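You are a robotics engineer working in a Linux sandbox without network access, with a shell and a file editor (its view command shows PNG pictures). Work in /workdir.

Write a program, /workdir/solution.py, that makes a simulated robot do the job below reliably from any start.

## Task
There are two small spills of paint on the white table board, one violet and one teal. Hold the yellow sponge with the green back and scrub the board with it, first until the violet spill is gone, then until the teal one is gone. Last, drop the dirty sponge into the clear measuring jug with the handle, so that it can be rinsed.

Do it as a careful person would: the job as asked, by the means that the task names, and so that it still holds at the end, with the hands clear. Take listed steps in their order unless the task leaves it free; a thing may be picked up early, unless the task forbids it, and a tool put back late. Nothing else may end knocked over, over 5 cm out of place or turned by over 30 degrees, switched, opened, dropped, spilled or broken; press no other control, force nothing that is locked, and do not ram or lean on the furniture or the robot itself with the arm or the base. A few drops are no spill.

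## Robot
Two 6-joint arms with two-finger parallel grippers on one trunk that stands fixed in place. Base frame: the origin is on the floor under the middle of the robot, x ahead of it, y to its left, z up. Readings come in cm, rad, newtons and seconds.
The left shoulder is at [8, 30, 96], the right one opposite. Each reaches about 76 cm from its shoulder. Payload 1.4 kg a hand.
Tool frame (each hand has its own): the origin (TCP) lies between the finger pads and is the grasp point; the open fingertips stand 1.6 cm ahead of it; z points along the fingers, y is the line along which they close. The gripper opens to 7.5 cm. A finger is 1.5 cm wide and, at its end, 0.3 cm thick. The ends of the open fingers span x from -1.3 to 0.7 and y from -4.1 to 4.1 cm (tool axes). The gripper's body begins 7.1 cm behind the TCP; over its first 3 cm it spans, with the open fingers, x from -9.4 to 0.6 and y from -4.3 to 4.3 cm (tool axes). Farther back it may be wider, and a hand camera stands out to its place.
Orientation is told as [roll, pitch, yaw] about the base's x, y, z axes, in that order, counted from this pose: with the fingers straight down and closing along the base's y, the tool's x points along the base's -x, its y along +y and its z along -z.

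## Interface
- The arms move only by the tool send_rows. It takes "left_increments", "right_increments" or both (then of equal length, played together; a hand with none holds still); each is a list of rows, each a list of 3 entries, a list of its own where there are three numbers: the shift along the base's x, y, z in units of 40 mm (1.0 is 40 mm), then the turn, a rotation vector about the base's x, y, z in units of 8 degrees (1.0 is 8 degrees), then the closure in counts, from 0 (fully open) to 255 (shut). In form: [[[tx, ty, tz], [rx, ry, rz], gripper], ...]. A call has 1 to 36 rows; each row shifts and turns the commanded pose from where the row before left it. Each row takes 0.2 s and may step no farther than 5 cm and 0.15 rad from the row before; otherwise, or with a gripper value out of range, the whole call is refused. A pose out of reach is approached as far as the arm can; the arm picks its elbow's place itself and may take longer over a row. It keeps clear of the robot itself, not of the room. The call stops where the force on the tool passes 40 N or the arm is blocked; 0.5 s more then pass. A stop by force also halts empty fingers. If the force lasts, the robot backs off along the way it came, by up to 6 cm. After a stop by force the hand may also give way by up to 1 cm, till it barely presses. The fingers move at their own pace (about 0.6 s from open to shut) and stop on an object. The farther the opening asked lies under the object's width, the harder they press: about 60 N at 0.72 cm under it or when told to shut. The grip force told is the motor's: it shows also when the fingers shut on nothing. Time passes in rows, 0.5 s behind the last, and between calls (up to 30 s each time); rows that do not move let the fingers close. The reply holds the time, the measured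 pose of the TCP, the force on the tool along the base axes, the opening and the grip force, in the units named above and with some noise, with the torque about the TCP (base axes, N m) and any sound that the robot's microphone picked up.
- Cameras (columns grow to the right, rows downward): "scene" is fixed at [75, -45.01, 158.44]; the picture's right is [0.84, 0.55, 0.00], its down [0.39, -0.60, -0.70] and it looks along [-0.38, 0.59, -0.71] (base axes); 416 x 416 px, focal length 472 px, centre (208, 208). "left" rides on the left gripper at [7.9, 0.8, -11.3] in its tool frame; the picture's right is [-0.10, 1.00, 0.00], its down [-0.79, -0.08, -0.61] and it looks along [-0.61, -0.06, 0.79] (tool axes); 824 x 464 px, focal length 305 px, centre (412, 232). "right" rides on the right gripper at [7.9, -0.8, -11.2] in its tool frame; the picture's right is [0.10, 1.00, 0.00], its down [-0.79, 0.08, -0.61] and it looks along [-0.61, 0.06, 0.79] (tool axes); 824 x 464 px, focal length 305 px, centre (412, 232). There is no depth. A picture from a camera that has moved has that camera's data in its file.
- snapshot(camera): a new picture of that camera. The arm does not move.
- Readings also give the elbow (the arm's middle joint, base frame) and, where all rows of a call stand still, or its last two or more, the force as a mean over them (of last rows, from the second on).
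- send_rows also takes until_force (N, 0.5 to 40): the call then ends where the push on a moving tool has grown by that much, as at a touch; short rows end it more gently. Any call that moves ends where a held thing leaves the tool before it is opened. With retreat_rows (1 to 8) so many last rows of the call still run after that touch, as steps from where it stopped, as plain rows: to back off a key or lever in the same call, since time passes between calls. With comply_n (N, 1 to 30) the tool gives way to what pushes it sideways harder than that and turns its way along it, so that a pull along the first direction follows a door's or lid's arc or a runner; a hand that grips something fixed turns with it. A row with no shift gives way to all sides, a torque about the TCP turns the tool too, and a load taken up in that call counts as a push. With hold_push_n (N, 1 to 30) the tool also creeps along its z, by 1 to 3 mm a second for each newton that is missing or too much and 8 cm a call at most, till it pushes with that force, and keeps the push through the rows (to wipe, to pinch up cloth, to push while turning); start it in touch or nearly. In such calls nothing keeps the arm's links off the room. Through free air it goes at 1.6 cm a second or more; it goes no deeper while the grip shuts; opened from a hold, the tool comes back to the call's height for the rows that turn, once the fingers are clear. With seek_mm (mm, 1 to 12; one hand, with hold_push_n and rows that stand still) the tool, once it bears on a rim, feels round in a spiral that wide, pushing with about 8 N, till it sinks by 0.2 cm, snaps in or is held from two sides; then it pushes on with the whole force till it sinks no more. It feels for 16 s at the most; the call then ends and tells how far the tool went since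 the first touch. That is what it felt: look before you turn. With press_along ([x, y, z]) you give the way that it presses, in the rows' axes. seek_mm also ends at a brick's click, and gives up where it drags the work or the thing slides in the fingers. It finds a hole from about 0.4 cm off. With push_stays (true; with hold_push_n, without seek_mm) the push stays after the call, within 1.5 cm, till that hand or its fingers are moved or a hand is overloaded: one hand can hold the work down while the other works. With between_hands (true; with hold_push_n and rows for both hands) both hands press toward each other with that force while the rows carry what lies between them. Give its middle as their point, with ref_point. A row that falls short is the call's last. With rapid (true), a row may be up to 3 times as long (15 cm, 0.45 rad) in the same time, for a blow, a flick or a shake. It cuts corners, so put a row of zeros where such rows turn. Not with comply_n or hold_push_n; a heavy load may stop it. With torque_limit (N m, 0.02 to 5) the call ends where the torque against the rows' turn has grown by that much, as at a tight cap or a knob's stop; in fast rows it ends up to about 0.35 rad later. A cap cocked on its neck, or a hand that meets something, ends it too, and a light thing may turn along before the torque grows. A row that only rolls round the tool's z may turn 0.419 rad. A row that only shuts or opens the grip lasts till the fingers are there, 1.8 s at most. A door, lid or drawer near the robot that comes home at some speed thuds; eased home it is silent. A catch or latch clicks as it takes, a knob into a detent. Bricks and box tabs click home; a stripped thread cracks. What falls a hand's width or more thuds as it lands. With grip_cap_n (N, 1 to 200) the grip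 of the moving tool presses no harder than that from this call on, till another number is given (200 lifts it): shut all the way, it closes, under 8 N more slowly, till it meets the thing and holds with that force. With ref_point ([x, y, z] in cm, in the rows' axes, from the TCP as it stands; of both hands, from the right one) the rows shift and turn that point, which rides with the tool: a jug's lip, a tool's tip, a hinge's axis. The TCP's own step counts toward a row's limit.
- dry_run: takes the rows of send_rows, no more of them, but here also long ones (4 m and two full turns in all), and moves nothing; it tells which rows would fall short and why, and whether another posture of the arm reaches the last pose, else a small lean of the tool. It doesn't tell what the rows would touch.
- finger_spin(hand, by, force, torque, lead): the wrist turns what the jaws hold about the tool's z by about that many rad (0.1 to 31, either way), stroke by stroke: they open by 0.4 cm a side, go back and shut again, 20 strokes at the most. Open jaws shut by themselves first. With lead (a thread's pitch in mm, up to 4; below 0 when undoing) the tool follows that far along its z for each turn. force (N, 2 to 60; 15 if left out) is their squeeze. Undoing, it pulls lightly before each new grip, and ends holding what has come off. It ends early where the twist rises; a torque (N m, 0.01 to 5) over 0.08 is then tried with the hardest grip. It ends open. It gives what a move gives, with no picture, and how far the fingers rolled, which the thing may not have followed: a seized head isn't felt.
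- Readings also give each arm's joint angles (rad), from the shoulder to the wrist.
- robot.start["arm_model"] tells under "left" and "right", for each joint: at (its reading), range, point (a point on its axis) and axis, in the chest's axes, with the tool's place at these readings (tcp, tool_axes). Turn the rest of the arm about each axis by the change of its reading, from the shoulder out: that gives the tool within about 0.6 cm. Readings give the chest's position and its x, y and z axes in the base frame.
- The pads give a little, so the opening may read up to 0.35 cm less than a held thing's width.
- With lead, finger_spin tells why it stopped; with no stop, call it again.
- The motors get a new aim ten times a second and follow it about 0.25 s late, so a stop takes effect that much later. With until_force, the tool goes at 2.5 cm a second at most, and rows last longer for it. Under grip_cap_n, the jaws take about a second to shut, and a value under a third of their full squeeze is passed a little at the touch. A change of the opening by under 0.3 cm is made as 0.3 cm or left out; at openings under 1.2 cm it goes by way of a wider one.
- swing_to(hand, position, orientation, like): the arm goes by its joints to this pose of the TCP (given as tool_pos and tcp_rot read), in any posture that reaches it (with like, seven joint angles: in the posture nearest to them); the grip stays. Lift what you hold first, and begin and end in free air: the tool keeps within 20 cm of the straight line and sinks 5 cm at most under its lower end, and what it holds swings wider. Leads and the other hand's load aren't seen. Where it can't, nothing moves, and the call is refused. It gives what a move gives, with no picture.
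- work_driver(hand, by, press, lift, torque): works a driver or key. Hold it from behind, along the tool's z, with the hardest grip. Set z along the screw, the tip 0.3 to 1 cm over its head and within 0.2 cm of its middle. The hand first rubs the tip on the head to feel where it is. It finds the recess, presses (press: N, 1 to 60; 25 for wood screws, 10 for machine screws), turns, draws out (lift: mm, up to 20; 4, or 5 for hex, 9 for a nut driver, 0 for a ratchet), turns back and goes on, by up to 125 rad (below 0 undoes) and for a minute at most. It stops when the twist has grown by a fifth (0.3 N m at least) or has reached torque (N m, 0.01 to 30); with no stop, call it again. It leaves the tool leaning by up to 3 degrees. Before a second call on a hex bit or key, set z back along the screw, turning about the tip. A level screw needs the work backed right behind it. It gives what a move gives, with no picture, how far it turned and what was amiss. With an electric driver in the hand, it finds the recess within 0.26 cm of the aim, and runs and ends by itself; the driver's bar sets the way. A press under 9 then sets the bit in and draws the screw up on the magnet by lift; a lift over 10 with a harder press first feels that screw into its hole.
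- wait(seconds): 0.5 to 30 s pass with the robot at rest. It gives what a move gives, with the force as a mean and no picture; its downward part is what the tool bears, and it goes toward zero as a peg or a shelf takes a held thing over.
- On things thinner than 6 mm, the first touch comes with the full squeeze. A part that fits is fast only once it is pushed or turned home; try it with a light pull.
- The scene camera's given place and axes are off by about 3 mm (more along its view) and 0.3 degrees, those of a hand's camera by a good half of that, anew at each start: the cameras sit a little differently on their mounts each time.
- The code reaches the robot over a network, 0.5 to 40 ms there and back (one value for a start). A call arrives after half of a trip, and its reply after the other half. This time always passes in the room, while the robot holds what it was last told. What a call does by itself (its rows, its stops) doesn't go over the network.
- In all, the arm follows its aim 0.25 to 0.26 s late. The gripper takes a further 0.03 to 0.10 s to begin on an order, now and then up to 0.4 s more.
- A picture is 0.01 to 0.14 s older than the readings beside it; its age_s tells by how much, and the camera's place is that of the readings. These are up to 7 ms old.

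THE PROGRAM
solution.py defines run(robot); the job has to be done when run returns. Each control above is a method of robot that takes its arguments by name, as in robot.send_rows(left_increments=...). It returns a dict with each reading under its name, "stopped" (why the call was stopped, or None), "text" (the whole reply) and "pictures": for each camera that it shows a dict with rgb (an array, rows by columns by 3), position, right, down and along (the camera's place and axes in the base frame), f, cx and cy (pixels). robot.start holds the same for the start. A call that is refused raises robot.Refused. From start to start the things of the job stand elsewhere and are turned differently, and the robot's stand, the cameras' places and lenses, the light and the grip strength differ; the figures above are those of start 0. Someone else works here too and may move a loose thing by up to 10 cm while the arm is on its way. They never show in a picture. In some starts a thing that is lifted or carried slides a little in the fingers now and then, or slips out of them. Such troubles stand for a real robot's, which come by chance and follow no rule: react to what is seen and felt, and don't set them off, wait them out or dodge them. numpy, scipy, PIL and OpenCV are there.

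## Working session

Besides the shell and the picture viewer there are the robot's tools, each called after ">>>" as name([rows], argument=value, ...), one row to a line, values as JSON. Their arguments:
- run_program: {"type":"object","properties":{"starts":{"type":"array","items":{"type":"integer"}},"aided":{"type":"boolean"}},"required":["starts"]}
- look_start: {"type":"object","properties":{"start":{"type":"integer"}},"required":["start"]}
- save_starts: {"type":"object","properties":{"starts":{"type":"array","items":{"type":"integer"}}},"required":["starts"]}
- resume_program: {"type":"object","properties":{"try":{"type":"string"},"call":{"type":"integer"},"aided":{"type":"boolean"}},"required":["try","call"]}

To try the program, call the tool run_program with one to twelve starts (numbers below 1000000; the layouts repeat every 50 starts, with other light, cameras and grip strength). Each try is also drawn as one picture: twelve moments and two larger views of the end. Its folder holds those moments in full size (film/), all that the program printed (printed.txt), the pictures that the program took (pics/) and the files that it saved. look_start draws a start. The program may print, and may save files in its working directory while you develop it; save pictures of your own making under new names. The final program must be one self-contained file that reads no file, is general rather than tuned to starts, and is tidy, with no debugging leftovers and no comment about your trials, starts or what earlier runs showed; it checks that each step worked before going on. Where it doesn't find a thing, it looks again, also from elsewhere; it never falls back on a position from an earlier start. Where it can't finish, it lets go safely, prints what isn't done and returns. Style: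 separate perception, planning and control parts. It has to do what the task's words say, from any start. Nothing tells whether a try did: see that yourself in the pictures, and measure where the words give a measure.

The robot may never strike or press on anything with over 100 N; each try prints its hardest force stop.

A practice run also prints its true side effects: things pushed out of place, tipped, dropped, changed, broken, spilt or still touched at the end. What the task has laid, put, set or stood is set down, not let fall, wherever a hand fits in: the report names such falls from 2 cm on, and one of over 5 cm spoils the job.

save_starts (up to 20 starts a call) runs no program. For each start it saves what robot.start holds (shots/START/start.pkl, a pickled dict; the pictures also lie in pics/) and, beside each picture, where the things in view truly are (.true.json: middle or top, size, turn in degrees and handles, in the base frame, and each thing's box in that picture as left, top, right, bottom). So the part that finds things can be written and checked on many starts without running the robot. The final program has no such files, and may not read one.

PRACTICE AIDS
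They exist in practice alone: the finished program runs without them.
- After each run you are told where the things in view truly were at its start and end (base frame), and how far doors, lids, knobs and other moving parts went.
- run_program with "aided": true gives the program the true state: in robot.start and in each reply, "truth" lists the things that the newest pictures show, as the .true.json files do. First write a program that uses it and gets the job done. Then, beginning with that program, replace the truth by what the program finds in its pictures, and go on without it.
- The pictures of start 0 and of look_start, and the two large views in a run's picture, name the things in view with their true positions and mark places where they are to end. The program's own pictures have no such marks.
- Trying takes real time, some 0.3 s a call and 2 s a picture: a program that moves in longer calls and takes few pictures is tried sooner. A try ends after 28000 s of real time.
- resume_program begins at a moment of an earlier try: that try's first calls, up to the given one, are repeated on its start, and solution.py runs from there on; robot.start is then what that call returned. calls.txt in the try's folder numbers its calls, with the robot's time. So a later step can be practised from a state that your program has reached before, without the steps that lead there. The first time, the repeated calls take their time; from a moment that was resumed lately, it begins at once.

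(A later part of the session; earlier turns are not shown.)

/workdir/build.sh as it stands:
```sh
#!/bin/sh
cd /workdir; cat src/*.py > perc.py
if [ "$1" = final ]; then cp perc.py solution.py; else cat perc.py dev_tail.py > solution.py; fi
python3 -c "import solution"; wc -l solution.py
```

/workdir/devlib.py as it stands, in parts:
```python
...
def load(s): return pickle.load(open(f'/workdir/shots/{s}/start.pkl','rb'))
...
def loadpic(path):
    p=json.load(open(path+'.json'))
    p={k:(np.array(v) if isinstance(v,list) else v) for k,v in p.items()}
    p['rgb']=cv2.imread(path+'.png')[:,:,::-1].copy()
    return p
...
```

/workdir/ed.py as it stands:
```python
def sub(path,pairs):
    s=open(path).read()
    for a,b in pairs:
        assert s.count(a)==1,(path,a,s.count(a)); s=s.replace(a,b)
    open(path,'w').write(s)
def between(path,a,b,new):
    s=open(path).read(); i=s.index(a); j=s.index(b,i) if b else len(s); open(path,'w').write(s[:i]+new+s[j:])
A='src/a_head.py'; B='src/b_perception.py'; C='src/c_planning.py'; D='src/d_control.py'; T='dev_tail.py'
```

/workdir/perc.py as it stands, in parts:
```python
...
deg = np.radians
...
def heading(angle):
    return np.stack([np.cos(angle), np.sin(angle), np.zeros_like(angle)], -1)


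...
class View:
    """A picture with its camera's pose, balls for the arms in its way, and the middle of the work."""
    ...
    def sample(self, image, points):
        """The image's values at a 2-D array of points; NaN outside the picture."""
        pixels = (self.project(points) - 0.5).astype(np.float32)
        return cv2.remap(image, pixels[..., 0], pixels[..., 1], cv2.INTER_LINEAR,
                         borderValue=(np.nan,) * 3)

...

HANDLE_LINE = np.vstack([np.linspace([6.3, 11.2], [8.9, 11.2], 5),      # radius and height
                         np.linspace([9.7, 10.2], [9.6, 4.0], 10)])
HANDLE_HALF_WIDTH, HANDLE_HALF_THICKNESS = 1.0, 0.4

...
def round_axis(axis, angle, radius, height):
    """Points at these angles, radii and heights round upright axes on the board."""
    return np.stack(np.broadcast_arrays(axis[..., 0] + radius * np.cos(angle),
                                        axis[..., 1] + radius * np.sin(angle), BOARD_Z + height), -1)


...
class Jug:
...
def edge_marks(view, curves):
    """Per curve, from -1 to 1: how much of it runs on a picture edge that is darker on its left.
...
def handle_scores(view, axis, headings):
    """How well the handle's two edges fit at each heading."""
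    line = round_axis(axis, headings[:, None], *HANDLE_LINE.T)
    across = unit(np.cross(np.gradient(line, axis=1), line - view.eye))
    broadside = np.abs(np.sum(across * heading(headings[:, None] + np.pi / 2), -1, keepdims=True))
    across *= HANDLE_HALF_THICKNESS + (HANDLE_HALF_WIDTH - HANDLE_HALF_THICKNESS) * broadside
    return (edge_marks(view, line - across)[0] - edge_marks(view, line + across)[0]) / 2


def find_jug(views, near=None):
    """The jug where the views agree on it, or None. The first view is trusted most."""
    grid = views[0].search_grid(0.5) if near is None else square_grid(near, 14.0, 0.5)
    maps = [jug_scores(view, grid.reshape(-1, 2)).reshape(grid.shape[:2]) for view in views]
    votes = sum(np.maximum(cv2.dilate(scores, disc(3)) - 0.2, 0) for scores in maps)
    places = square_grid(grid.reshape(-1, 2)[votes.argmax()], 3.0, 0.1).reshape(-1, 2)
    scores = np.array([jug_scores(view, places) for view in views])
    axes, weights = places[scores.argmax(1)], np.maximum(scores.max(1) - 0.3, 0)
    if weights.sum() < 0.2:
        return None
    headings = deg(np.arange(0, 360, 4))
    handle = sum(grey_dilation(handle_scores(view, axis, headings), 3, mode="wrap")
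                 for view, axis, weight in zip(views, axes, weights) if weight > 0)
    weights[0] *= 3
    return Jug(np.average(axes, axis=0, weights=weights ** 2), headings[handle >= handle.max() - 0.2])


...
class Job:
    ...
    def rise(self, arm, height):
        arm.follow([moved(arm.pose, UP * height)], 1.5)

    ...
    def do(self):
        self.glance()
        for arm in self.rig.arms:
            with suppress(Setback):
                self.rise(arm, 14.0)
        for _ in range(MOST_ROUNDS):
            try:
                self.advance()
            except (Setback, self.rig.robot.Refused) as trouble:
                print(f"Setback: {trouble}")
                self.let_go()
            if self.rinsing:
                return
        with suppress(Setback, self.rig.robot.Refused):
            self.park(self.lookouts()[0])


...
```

View /workdir/tmp/m.png

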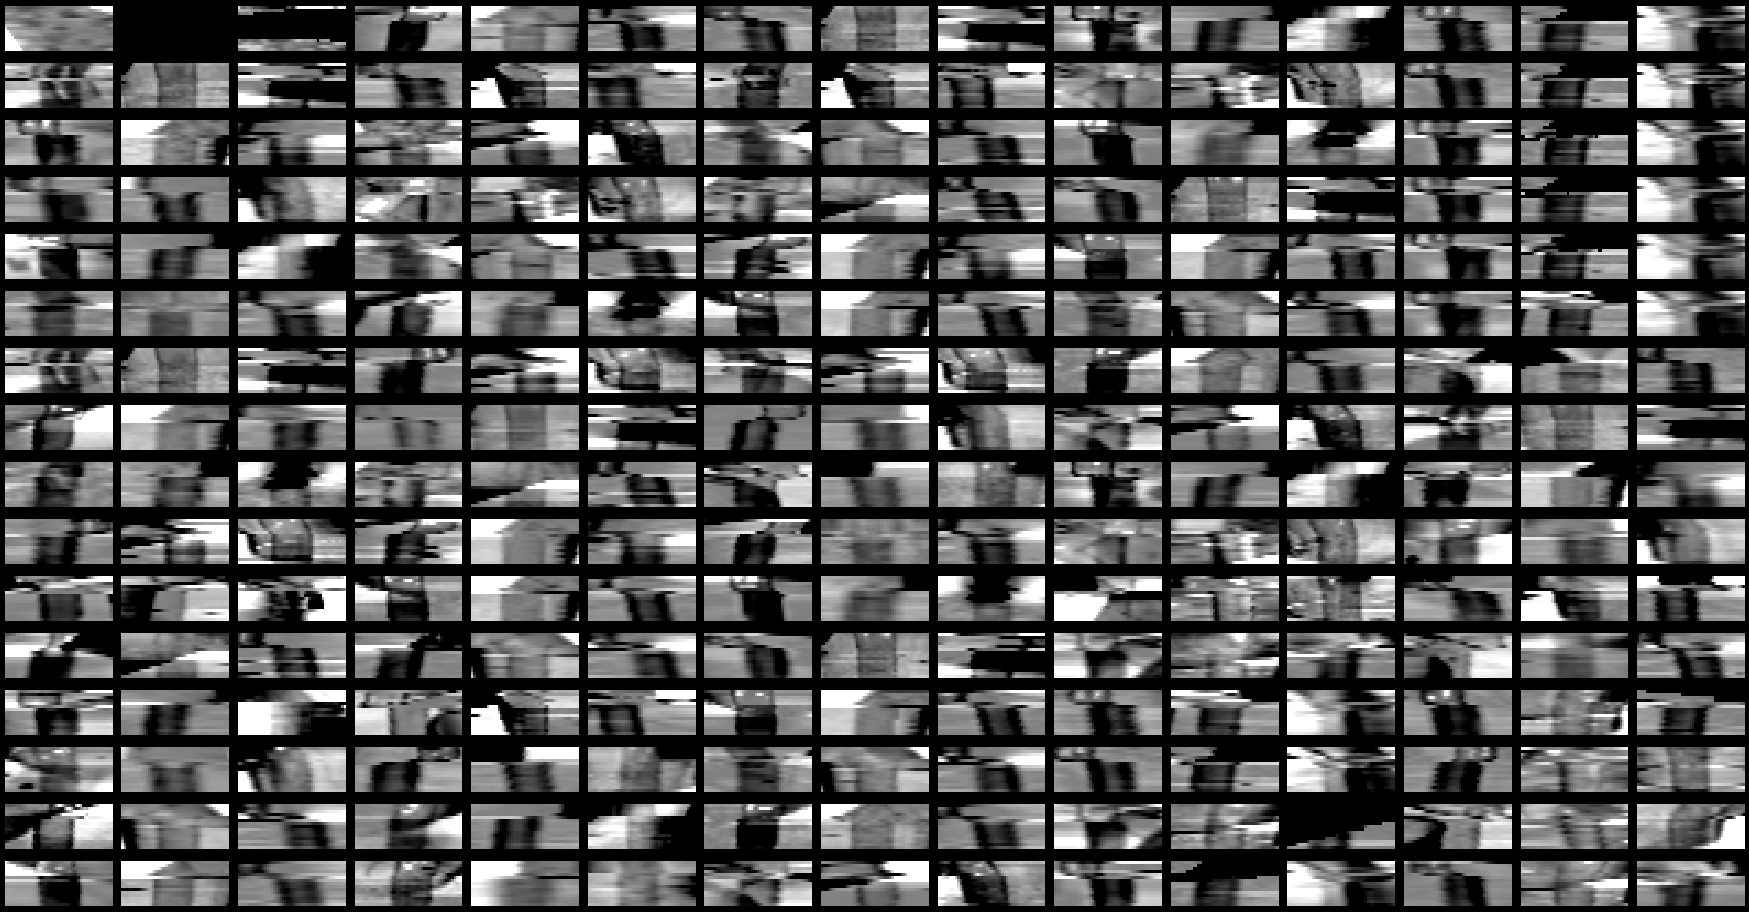

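```bash
cd /workdir && cat > t_hd5.py <<'E'
import pickle,numpy as np,itertools
from scipy.ndimage import grey_dilation
C=[c for c in pickle.load(open('tmp/handles2.pkl','rb')) if any(v['s']>0.3 for v in c[2]) and not c[0].startswith('005')]
for c in C:
    for v in c[2]: v['g']=v['g'].astype(np.float32)
A=np.arange(0,360,2)
def wrap(a): return (a+180)%360-180
def at(g,o): return g[...,int(round((o+3)*8))]
def score(v,inn,out,lo,hi,shifts,first,mode):
    best=None
    for sh in shifts:
        g=v['g'][:,first:]
        l=at(g,sh-out)-at(g,sh-inn); r=at(g,sh+out)-at(g,sh+inn)
        f=lambda d: np.clip(d/lo,-1,1)*(np.abs(d)<hi)
        if mode==0: s=np.nan_to_num(np.minimum(f(l),f(r))).clip(0).mean(1)
        elif mode==1: s=np.minimum(np.nan_to_num(f(l)).mean(1),np.nan_to_num(f(r)).mean(1)).clip(0)
        elif mode==2: s=np.nan_to_num(np.minimum(f(l),f(r))).mean(1).clip(0)
        elif mode==3: s=np.nan_to_num(np.minimum(f(l),f(r))*(np.minimum(l,r)/np.maximum(np.maximum(l,r),1e-3)).clip(0,1)).clip(0).mean(1)
        elif mode==4: s=np.nan_to_num((np.minimum(l,r)/np.maximum(np.maximum(l,r),lo)).clip(0,1)*(np.maximum(l,r)<hi)).mean(1)
        best=s if best is None else np.maximum(best,s)
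    return best
def ev(par,dil=5,pw=1,show=False):
    M=[]
    for run,t,vs in C:
        h=sum(grey_dilation(score(v,*par),dil,mode='wrap')**pw for v in vs if v['s']>0.3)
        e=np.abs(wrap(A-t[2])); near=h[e<=6].max(); far=h[e>24].max(); M.append(near/far)
        if show and near/far<1.25: print(run,t[2],'%.2f %.2f at %d'%(near,far,A[e>24][h[e>24].argmax()]))
    return np.percentile(M,[0,2,5,10,25,50]).round(2)
if __name__=='__main__':
    M=[]
    for run,t,vs in C:
        h=sum(grey_dilation(v['old'],3,mode='wrap') for v in vs if v['s']>0.3); e=np.abs(wrap(A[::2]-t[2])); M.append(h[e<=6].max()/h[e>24].max())
    print('old',np.percentile(M,[0,2,5,10,25,50]).round(2))
    for mode,(inn,out),first in itertools.product(range(5),((0.5,1.5),(0.625,1.75),(0.75,1.5)),(0,5)):
        par=(inn,out,0.02,0.25,(-.5,0,.5),first,mode); print(par,ev(par),ev(par,5,2))
E
time python3 -W ignore t_hd5.py
```

```text
old [0.64 0.77 0.88 0.98 1.22 1.48]
(0.5, 1.5, 0.02, 0.25, (-0.5, 0, 0.5), 0, 0) [0.51 0.95 1.   1.07 1.18 1.35] [0.73 0.93 1.04 1.14 1.36 1.66]
(0.5, 1.5, 0.02, 0.25, (-0.5, 0, 0.5), 5, 0) [0.52 1.02 1.09 1.13 1.22 1.41] [0.64 1.02 1.13 1.23 1.43 1.7 ]
(0.625, 1.75, 0.02, 0.25, (-0.5, 0, 0.5), 0, 0) [0.48 0.96 1.02 1.08 1.24 1.4 ] [0.66 1.03 1.08 1.17 1.42 1.74]
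(0.625, 1.75, 0.02, 0.25, (-0.5, 0, 0.5), 5, 0) [0.49 0.99 1.1  1.16 1.28 1.43] [0.62 1.01 1.19 1.27 1.53 1.8 ]
(0.75, 1.5, 0.02, 0.25, (-0.5, 0, 0.5), 0, 0) [0.49 1.03 1.07 1.14 1.27 1.49] [0.69 1.05 1.2  1.26 1.5  1.97]
(0.75, 1.5, 0.02, 0.25, (-0.5, 0, 0.5), 5, 0) [0.55 1.1  1.17 1.21 1.34 1.5 ] [0.79 1.17 1.31 1.4  1.67 1.93]
(0.5, 1.5, 0.02, 0.25, (-0.5, 0, 0.5), 0, 1) [0.52 0.88 0.97 1.03 1.17 1.37] [0.69 0.73 0.81 0.89 1.2  1.48]
(0.5, 1.5, 0.02, 0.25, (-0.5, 0, 0.5), 5, 1) [0.54 0.97 1.03 1.13 1.24 1.45] [0.59 0.9  1.09 1.19 1.4  1.7 ]
(0.625, 1.75, 0.02, 0.25, (-0.5, 0, 0.5), 0, 1) [0.48 0.94 0.98 1.02 1.18 1.39] [0.65 0.8  0.93 1.04 1.29 1.6 ]
(0.625, 1.75, 0.02, 0.25, (-0.5, 0, 0.5), 5, 1) [0.5  0.99 1.05 1.14 1.31 1.47] [0.66 0.96 1.13 1.24 1.47 1.81]
(0.75, 1.5, 0.02, 0.25, (-0.5, 0, 0.5), 0, 1) [0.54 0.91 0.96 1.02 1.21 1.49] [0.57 0.76 0.91 1.02 1.27 1.71]
(0.75, 1.5, 0.02, 0.25, (-0.5, 0, 0.5), 5, 1) [0.59 1.02 1.17 1.21 1.35 1.54] [0.92 1.09 1.16 1.34 1.64 1.88]
(0.5, 1.5, 0.02, 0.25, (-0.5, 0, 0.5), 0, 2) [0.65 0.85 0.9  1.11 1.33 1.69] [0.27 0.51 0.7  0.89 1.27 1.79]
(0.5, 1.5, 0.02, 0.25, (-0.5, 0, 0.5), 5, 2) [0.74 1.02 1.08 1.17 1.33 1.62] [0.73 0.86 1.04 1.16 1.48 1.81]
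(0.625, 1.75, 0.02, 0.25, (-0.5, 0, 0.5), 0, 2) [0.71 0.97 1.03 1.18 1.44 1.82] [0.58 0.87 1.01 1.12 1.46 2.  ]
(0.625, 1.75, 0.02, 0.25, (-0.5, 0, 0.5), 5, 2) [0.77 1.08 1.16 1.26 1.46 1.68] [0.86 1.04 1.17 1.31 1.6  1.98]
(0.75, 1.5, 0.02, 0.25, (-0.5, 0, 0.5), 0, 2) [0.6  1.01 1.15 1.26 1.47 1.96] [0.5  0.94 1.07 1.21 1.54 2.41]
(0.75, 1.5, 0.02, 0.25, (-0.5, 0, 0.5), 5, 2) [0.8  1.07 1.28 1.3  1.52 1.81] [1.03 1.15 1.23 1.51 1.83 2.26]
(0.5, 1.5, 0.02, 0.25, (-0.5, 0, 0.5), 0, 3) [0.63 0.96 1.01 1.08 1.31 1.61] [0.7  0.85 1.05 1.17 1.64 2.28]
(0.5, 1.5, 0.02, 0.25, (-0.5, 0, 0.5), 5, 3) [0.57 1.04 1.12 1.21 1.4  1.66] [0.87 0.99 1.15 1.34 1.67 2.35]
(0.625, 1.75, 0.02, 0.25, (-0.5, 0, 0.5), 0, 3) [0.61 0.92 1.03 1.15 1.35 1.72] [0.8  0.91 1.09 1.27 1.71 2.45]
(0.625, 1.75, 0.02, 0.25, (-0.5, 0, 0.5), 5, 3) [0.57 0.96 1.14 1.28 1.49 1.76] [0.66 1.05 1.26 1.51 1.82 2.53]
(0.75, 1.5, 0.02, 0.25, (-0.5, 0, 0.5), 0, 3) [0.58 1.04 1.14 1.25 1.43 1.88] [0.99 1.14 1.27 1.45 1.79 2.84]
(0.75, 1.5, 0.02, 0.25, (-0.5, 0, 0.5), 5, 3) [0.59 1.14 1.22 1.37 1.55 1.92] [0.98 1.1  1.31 1.59 2.05 3.05]
(0.5, 1.5, 0.02, 0.25, (-0.5, 0, 0.5), 0, 4) [0.61 0.93 1.   1.04 1.25 1.54] [0.71 0.8  0.95 1.13 1.51 2.13]
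(0.5, 1.5, 0.02, 0.25, (-0.5, 0, 0.5), 5, 4) [0.56 1.01 1.09 1.14 1.33 1.58] [0.87 0.95 1.11 1.29 1.62 2.18]
(0.625, 1.75, 0.02, 0.25, (-0.5, 0, 0.5), 0, 4) [0.61 0.9  1.01 1.12 1.34 1.65] [0.75 0.86 1.07 1.2  1.65 2.32]
(0.625, 1.75, 0.02, 0.25, (-0.5, 0, 0.5), 5, 4) [0.56 0.94 1.12 1.24 1.4  1.68] [0.67 1.07 1.24 1.46 1.75 2.34]
(0.75, 1.5, 0.02, 0.25, (-0.5, 0, 0.5), 0, 4) [0.56 0.96 1.1  1.18 1.37 1.75] [0.9  1.01 1.16 1.33 1.68 2.65]
(0.75, 1.5, 0.02, 0.25, (-0.5, 0, 0.5), 5, 4) [0.57 1.08 1.19 1.29 1.47 1.81] [0.84 1.03 1.26 1.5  1.92 2.84]
real	0m7.879s
user	0m7.257s
sys	0m0.258s
```

```bash
cd /workdir && cat > t_hd6.py <<'E'
from t_hd5 import *
base=[0.75,1.5,0.02,0.25,(-.5,0,.5),5,3]
def tr(**k):
    p=list(base); idx=dict(inn=0,out=1,lo=2,hi=3,sh=4,first=5,mode=6); d=k.pop('dil',5)
    for a,b in k.items(): p[idx[a]]=b
    print(k,d,ev(p,d),ev(p,d,2))
for mode in (2,3):
  for inn,out in ((0.875,1.375),(0.875,1.5),(0.75,1.375),(1.0,1.5),(0.75,1.25)): tr(inn=inn,out=out,mode=mode)
for lo in (0.01,0.015,0.03,0.05): tr(lo=lo)
for hi in (0.12,0.18,0.4,9): tr(hi=hi)
for sh in ((0,),(-.25,0,.25),(-.5,-.25,0,.25,.5),(-.75,-.5,-.25,0,.25,.5,.75)): tr(sh=sh)
for d in (1,3,7): tr(dil=d)
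ev(base,5,2,True)
E
time python3 -W ignore t_hd6.py
```

```text
{'inn': 0.875, 'out': 1.375, 'mode': 2} 5 [1.01 1.16 1.27 1.34 1.6  2.06] [0.77 1.08 1.3  1.5  1.97 2.51]
{'inn': 0.875, 'out': 1.5, 'mode': 2} 5 [0.85 1.16 1.29 1.36 1.51 1.97] [1.21 1.25 1.34 1.46 1.91 2.43]
{'inn': 0.75, 'out': 1.375, 'mode': 2} 5 [0.92 1.12 1.21 1.3  1.56 1.94] [0.86 1.07 1.17 1.39 1.81 2.31]
{'inn': 1.0, 'out': 1.5, 'mode': 2} 5 [0.89 1.2  1.27 1.38 1.7  2.04] [0.94 1.33 1.44 1.57 1.96 2.59]
{'inn': 0.75, 'out': 1.25, 'mode': 2} 5 [0.84 1.05 1.13 1.22 1.47 1.88] [0.6  0.94 1.07 1.29 1.69 2.16]
{'inn': 0.875, 'out': 1.375, 'mode': 3} 5 [0.64 1.22 1.38 1.48 1.71 2.21] [0.83 1.46 1.55 1.76 2.4  3.5 ]
{'inn': 0.875, 'out': 1.5, 'mode': 3} 5 [0.62 1.23 1.41 1.45 1.65 2.03] [1.   1.45 1.58 1.8  2.27 3.18]
{'inn': 0.75, 'out': 1.375, 'mode': 3} 5 [0.61 1.14 1.22 1.36 1.62 1.95] [1.   1.17 1.34 1.57 2.21 3.02]
{'inn': 1.0, 'out': 1.5, 'mode': 3} 5 [0.87 1.24 1.43 1.51 1.84 2.13] [0.98 1.54 1.68 1.96 2.59 3.54]
{'inn': 0.75, 'out': 1.25, 'mode': 3} 5 [0.66 1.01 1.19 1.27 1.52 1.82] [0.74 0.96 1.31 1.47 1.92 2.64]
{'lo': 0.01} 5 [0.54 1.02 1.13 1.25 1.45 1.78] [0.71 1.02 1.26 1.44 1.89 2.76]
{'lo': 0.015} 5 [0.57 1.1  1.18 1.32 1.49 1.85] [0.85 1.06 1.29 1.52 1.97 2.93]
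{'lo': 0.03} 5 [0.62 1.22 1.33 1.42 1.67 2.08] [1.16 1.26 1.48 1.66 2.36 3.49]
{'lo': 0.05} 5 [0.77 1.33 1.42 1.58 1.88 2.37] [1.21 1.43 1.64 1.88 2.41 3.87]
{'hi': 0.12} 5 [0.54 0.77 0.98 1.14 1.33 1.56] [0.42 0.78 0.95 1.12 1.65 2.16]
{'hi': 0.18} 5 [0.59 1.11 1.24 1.34 1.5  1.89] [0.96 1.1  1.34 1.54 1.95 2.91]
{'hi': 0.4} 5 [0.59 1.13 1.22 1.33 1.55 1.9 ] [0.99 1.18 1.31 1.56 2.07 2.91]
{'hi': 9} 5 [0.56 1.13 1.19 1.32 1.52 1.82] [0.82 1.05 1.29 1.5  1.97 2.58]
{'sh': (0,)} 5 [0.74 0.94 1.09 1.32 1.63 2.15] [0.57 0.86 1.23 1.51 2.2  3.27]
{'sh': (-0.25, 0, 0.25)} 5 [0.66 1.13 1.15 1.29 1.59 2.04] [0.95 1.19 1.26 1.54 2.06 3.35]
{'sh': (-0.5, -0.25, 0, 0.25, 0.5)} 5 [0.58 1.16 1.22 1.35 1.53 1.92] [0.99 1.23 1.42 1.64 2.   3.04]
{'sh': (-0.75, -0.5, -0.25, 0, 0.25, 0.5, 0.75)} 5 [0.58 1.19 1.26 1.32 1.51 1.84] [0.99 1.33 1.4  1.54 1.92 2.82]
{} 1 [0.68 1.1  1.23 1.33 1.65 2.09] [0.93 1.15 1.36 1.61 1.99 3.05]
{} 3 [0.66 1.17 1.24 1.4  1.59 2.02] [1.06 1.22 1.45 1.72 2.12 3.15]
{} 7 [0.65 1.14 1.23 1.32 1.47 1.82] [0.98 1.12 1.36 1.49 1.92 2.85]
007_start16 -45.0 1.15 1.07 at 340
009_start113 -136.0 0.50 0.40 at 286
023_start22 127.0 0.51 0.48 at 330
023_start22 127.0 0.47 0.48 at 332
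023_start25 -118.0 0.74 0.61 at 206
028_start627 -22.0 0.38 0.37 at 88
real	0m7.155s
user	0m6.636s
sys	0m0.203s
```

```bash
cd /workdir && cat > t_hd7.py <<'E'
from t_hd5 import *
for mode,(inn,out),lo,dil in itertools.product((3,4),((1.0,1.5),(1.0,1.625),(0.875,1.5),(1.125,1.625)),(0.04,0.07),(3,5)):
    p=(inn,out,lo,0.3,(-.5,-.25,0,.25,.5),5,mode); print(mode,inn,out,lo,dil,ev(p,dil),ev(p,dil,2))
E
time python3 -W ignore t_hd7.py
```

```text
3 1.0 1.5 0.04 3 [1.07 1.33 1.51 1.66 2.19 2.72] [0.95 1.7  1.82 2.08 2.89 4.66]
3 1.0 1.5 0.04 5 [1.03 1.52 1.55 1.72 2.12 2.58] [1.22 1.65 1.82 2.04 2.8  4.64]
3 1.0 1.5 0.07 3 [1.34 1.49 1.63 1.87 2.36 3.09] [1.36 1.78 1.8  2.15 3.25 5.23]
3 1.0 1.5 0.07 5 [1.29 1.62 1.67 1.91 2.29 2.95] [1.54 1.68 1.8  2.13 3.28 5.29]
3 1.0 1.625 0.04 3 [0.94 1.22 1.36 1.59 2.07 2.51] [0.56 1.36 1.67 1.93 2.61 3.99]
3 1.0 1.625 0.04 5 [0.92 1.3  1.45 1.6  1.97 2.37] [0.79 1.44 1.61 1.87 2.52 3.81]
3 1.0 1.625 0.07 3 [1.19 1.36 1.46 1.76 2.18 2.82] [0.9  1.58 1.73 1.97 2.9  4.32]
3 1.0 1.625 0.07 5 [1.09 1.41 1.59 1.76 2.11 2.65] [1.16 1.52 1.68 1.92 2.67 4.28]
3 0.875 1.5 0.04 3 [0.88 1.36 1.48 1.62 1.98 2.55] [1.42 1.65 1.78 1.95 2.65 4.22]
3 0.875 1.5 0.04 5 [0.86 1.39 1.5  1.6  1.9  2.4 ] [1.64 1.67 1.82 1.93 2.62 4.22]
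3 0.875 1.5 0.07 3 [1.08 1.51 1.61 1.72 2.2  2.84] [1.68 1.79 1.9  2.06 2.64 4.31]
3 0.875 1.5 0.07 5 [1.07 1.57 1.59 1.72 2.15 2.75] [1.63 1.79 1.88 2.12 2.73 4.25]
3 1.125 1.625 0.04 3 [0.79 1.1  1.28 1.4  1.84 2.22] [0.7  1.08 1.19 1.4  2.09 3.11]
3 1.125 1.625 0.04 5 [0.72 1.11 1.28 1.44 1.76 2.16] [0.75 1.01 1.25 1.43 2.03 3.  ]
3 1.125 1.625 0.07 3 [0.79 1.04 1.17 1.4  1.86 2.39] [0.59 0.73 0.95 1.26 1.87 3.28]
3 1.125 1.625 0.07 5 [0.68 1.02 1.16 1.41 1.79 2.28] [0.48 0.71 1.   1.25 1.87 3.26]
4 1.0 1.5 0.04 3 [0.93 1.28 1.45 1.57 2.   2.4 ] [0.98 1.56 1.76 2.02 2.7  4.04]
4 1.0 1.5 0.04 5 [0.92 1.41 1.48 1.58 1.94 2.28] [1.08 1.58 1.78 1.96 2.59 3.99]
4 1.0 1.5 0.07 3 [1.12 1.48 1.57 1.76 2.24 2.75] [1.26 1.76 1.83 2.31 3.04 4.76]
4 1.0 1.5 0.07 5 [1.06 1.57 1.63 1.77 2.13 2.62] [1.65 1.73 1.86 2.06 2.94 4.67]
4 1.0 1.625 0.04 3 [0.83 1.09 1.33 1.51 1.89 2.23] [0.58 1.35 1.6  1.83 2.63 3.53]
4 1.0 1.625 0.04 5 [0.79 1.24 1.37 1.48 1.82 2.15] [0.87 1.34 1.52 1.76 2.51 3.36]
4 1.0 1.625 0.07 3 [1.   1.32 1.44 1.64 2.06 2.63] [0.84 1.49 1.78 1.93 2.72 4.04]
4 1.0 1.625 0.07 5 [0.95 1.34 1.51 1.65 1.99 2.42] [1.17 1.52 1.69 1.91 2.56 4.  ]
4 0.875 1.5 0.04 3 [0.73 1.28 1.43 1.52 1.83 2.32] [1.39 1.55 1.74 1.86 2.52 3.74]
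4 0.875 1.5 0.04 5 [0.71 1.32 1.41 1.51 1.76 2.18] [1.38 1.59 1.69 1.86 2.36 3.57]
4 0.875 1.5 0.07 3 [0.92 1.43 1.56 1.65 2.01 2.57] [1.58 1.76 1.87 2.11 2.7  4.24]
4 0.875 1.5 0.07 5 [0.92 1.48 1.53 1.67 1.99 2.51] [1.6  1.75 1.85 2.05 2.69 4.12]
4 1.125 1.625 0.04 3 [0.68 1.15 1.27 1.37 1.7  2.07] [0.84 1.14 1.25 1.55 2.13 2.93]
4 1.125 1.625 0.04 5 [0.67 1.15 1.24 1.41 1.61 2.04] [0.87 1.19 1.27 1.51 2.06 2.8 ]
4 1.125 1.625 0.07 3 [0.77 1.18 1.24 1.38 1.91 2.25] [0.81 1.04 1.15 1.49 2.14 3.08]
4 1.125 1.625 0.07 5 [0.73 1.12 1.28 1.41 1.73 2.16] [0.73 1.01 1.2  1.42 2.1  3.02]
real	0m11.966s
user	0m10.733s
sys	0m0.267s
```

```bash
cd /workdir && python3 - <<'E'
from ed import *
sub(B,[("""HANDLE_LINE = np.vstack([np.linspace([6.3, 11.2], [8.9, 11.2], 5),      # radius and height
                         np.linspace([9.7, 10.2], [9.6, 4.0], 10)])
""","""HANDLE_UPRIGHT = np.linspace([9.7, 10.2], [9.6, 4.0], 10)       # radius and height
HANDLE_LINE = np.vstack([np.linspace([6.3, 11.2], [8.9, 11.2], 5), HANDLE_UPRIGHT])
"""),
('''    """How well the handle's two edges fit at each heading."""
    line = round_axis(axis, headings[:, None], *HANDLE_LINE.T)
''','''    """For each heading, from 0 to 1: whether the handle is there, a band darker than both its sides."""
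    line = round_axis(axis, headings[:, None], *HANDLE_UPRIGHT.T)
'''),
("""    return (edge_marks(view, line - across)[0] - edge_marks(view, line + across)[0]) / 2
""","""    scores = []
    for shift in np.linspace(-0.5, 0.5, 5):
        shades = [view.sample(view.log_colour, line + (shift + offset) * across).mean(-1)
                  for offset in (-1.5, 1.5, -1.0, 1.0)]
        weaker, stronger = np.sort(np.nan_to_num(np.subtract(shades[:2], shades[2:])), axis=0)
        evenness = np.maximum(weaker, 0) / np.maximum(stronger, 0.07)
        scores.append(np.mean(evenness * (stronger < 0.3), axis=1))
    return np.max(scores, axis=0)
"""),
("""    headings = deg(np.arange(0, 360, 4))
    handle = sum(grey_dilation(handle_scores(view, axis, headings), 3, mode="wrap")
                 for view, axis, weight in zip(views, axes, weights) if weight > 0)
    weights[0] *= 3
    return Jug(np.average(axes, axis=0, weights=weights ** 2), headings[handle >= handle.max() - 0.2])
""","""    headings = deg(np.arange(0, 360, 2))
    handle = sum(grey_dilation(handle_scores(view, axis, headings), 5, mode="wrap") ** 2
                 for view, axis, weight in zip(views, axes, weights) if weight > 0)
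    likely = handle >= 0.55 * handle.max() - 0.04
    weights[0] *= 3
    return Jug(np.average(axes, axis=0, weights=weights ** 2), headings[::2][likely[::2]])
""")])
E
./build.sh; cat > t_hd8.py <<'E'
import perc as P, sys
from devlib import *
from multiprocessing import Pool
D=pickle.load(open('tmp/handles.pkl','rb'))
def one(d):
    run,t,item=d
    vs=[P.View(loadpic(f),fr,b,np.array([50.,0.])) for n,f,(fr,b),ax,s in item]; out=[]
    for sel in ([0,1,2],[0,1],[0,2],[0]):
        j=P.find_jug([vs[k] for k in sel],t[:2])
        if j is None: out.append((np.nan,np.nan,np.nan)); continue
        e=np.abs((np.degrees(j.handles)-t[2]+180)%360-180); out.append((e.min(),len(e),(e>24).sum()))
    return out
if __name__=='__main__':
    D=[d for d in D if not d[0].startswith('005')]
    with Pool(2) as p: R=np.array(p.map(one,D))
    for k in range(4):
        r=R[:,k]; print(k,'nan',np.isnan(r[:,0]).sum(),'miss',[(D[i][0],r[i,0]) for i in np.where(r[:,0]>6)[0]],'count',np.nanpercentile(r[:,1],[10,50,90,100]),'with false',np.mean(r[:,2]>0).round(2))
E
time python3 -W ignore t_hd8.py
```

```text
1692 solution.py
0 nan 0 miss [] count [ 4.  4.  7. 11.] with false 0.07
1 nan 1 miss [] count [ 4.  4.  9. 39.] with false 0.13
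2 nan 0 miss [] count [ 4.   5.   6.9 14. ] with false 0.06
3 nan 1 miss [] count [ 4.  5.  8. 90.] with false 0.08
real	1m42.264s
user	2m33.504s
sys	0m1.463s
```

```bash
cd /workdir && cat faults.py; python3 - <<'E'
from ed import *
sub(D,[("self.rise(arm, 14.0)","self.rise(arm, 11.0)")])
E
./build.sh; ls runs | grep -E '^01[4-9]' | tr '\n' ' '
```

```text
# ---------------- DEV FAULTS ----------------
_F = {'armed': None}
def _fault_setup(robot):
    _F['kind'] = _KINDS[int(np.asarray(robot.start['pictures']['scene']['rgb']).sum()) % len(_KINDS)]
_send0 = _Robot.send_rows
def _send1(s, **k):
    if _F['armed']:
        (name, rows), = k.items()
        if len(rows) >= _F['armed'][0]:
            _, frac, n, cl = _F['armed']; _F['armed'] = None
            i = int(len(rows) * frac); rows = [[a, b, cl if i <= j < i + n else c] for j, (a, b, c) in enumerate(rows)]
            _log('FAULT fired', _F['kind'], i, len(rows)); k = {name: rows}
    return _send0(s, **k)
_Robot.send_rows = _send1
def _before(owner, name, hook):
    f = getattr(owner, name)
    def g(*a, **k):
        hook(*a, **k); return f(*a, **k)
    setattr(owner, name, g)
def _once(kind):
    if _F['kind'] == kind and not _F.get('done'): _F['done'] = 1; _log('FAULT', kind); return True
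def _h_rub(j, a, p):
    if _once('fall_low'): _F['armed'] = (6, 0.3, 9, 0)
    if j.dirty == ['teal'] and _once('fall_teal'): _F['armed'] = (6, 0.5, 9, 0)
    if _once('slide'): _F['armed'] = (30, 0.5, 4, 55)
def _h_drop(j, a):
    if _once('fall_high'): _F['armed'] = (10, 0.45 + 0.2 * (int(j.sponge_home[0] * 1000) % 10) / 9, 12, 0)
    if _once('jug'): j.jug = Jug(j.jug.axis + [-6.0, -6.5], j.jug.handles)
def _h_close(j, a, p):
    pass
def _h_grasp(j, s):
    if s is j.sponge and any(a.calibrated for a in j.rig.arms) and _once('sponge'):
        object.__setattr__(s, 'frame', moved(s.frame, [-3.0, -5.0, 0.0], [0, 0, 0.4]))
_before(Job, 'rub', _h_rub); _before(Job, 'drop', _h_drop); _before(Job, 'choose', lambda j, p: None); _before(Job, 'plan_grasp', lambda j, a, s: _h_grasp(j, s))
_run2 = run
def run(robot):
    _fault_setup(robot); _run2(robot)
if _SKIP:
    def _noscrub(j, arm, colour):
        j.chores[colour].clean = True; j.dirty.remove(colour)
        if not j.dirty: j.travel(arm, holding_over(arm.held, np.mean([c.spill.centre for c in j.chores.values()], 0), 0.3, 9))
    Job.scrub = _noscrub
1692 solution.py
014_start300 014_start302 014_start303 014_start305 014_start306 014_start308 014_start309 014_start312 014_start313 014_start314 014_start318 014_start319 015_start401 015_start404 015_start407 015_start410 015_start411 015_start415 015_start416 015_start417 016_start401 016_start404 016_start407 016_start410 016_start411 016_start415 016_start416 016_start417 017_start416 018_start416 019_start300 019_start308 019_start410 019_start416 019_start502 019_start503 019_start506 019_start509 019_start512 019_start514 019_start518 019_start519 
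```

```bash
cd /workdir && ./build.sh && (cat solution.py; echo; echo "_KINDS = ['fall_low', 'fall_teal', 'slide', 'fall_high', 'jug', 'sponge']; _SKIP = False"; cat faults.py) > tmp/s.py && cp tmp/s.py solution.py && python3 -c "import solution"
```

```text
1692 solution.py
```

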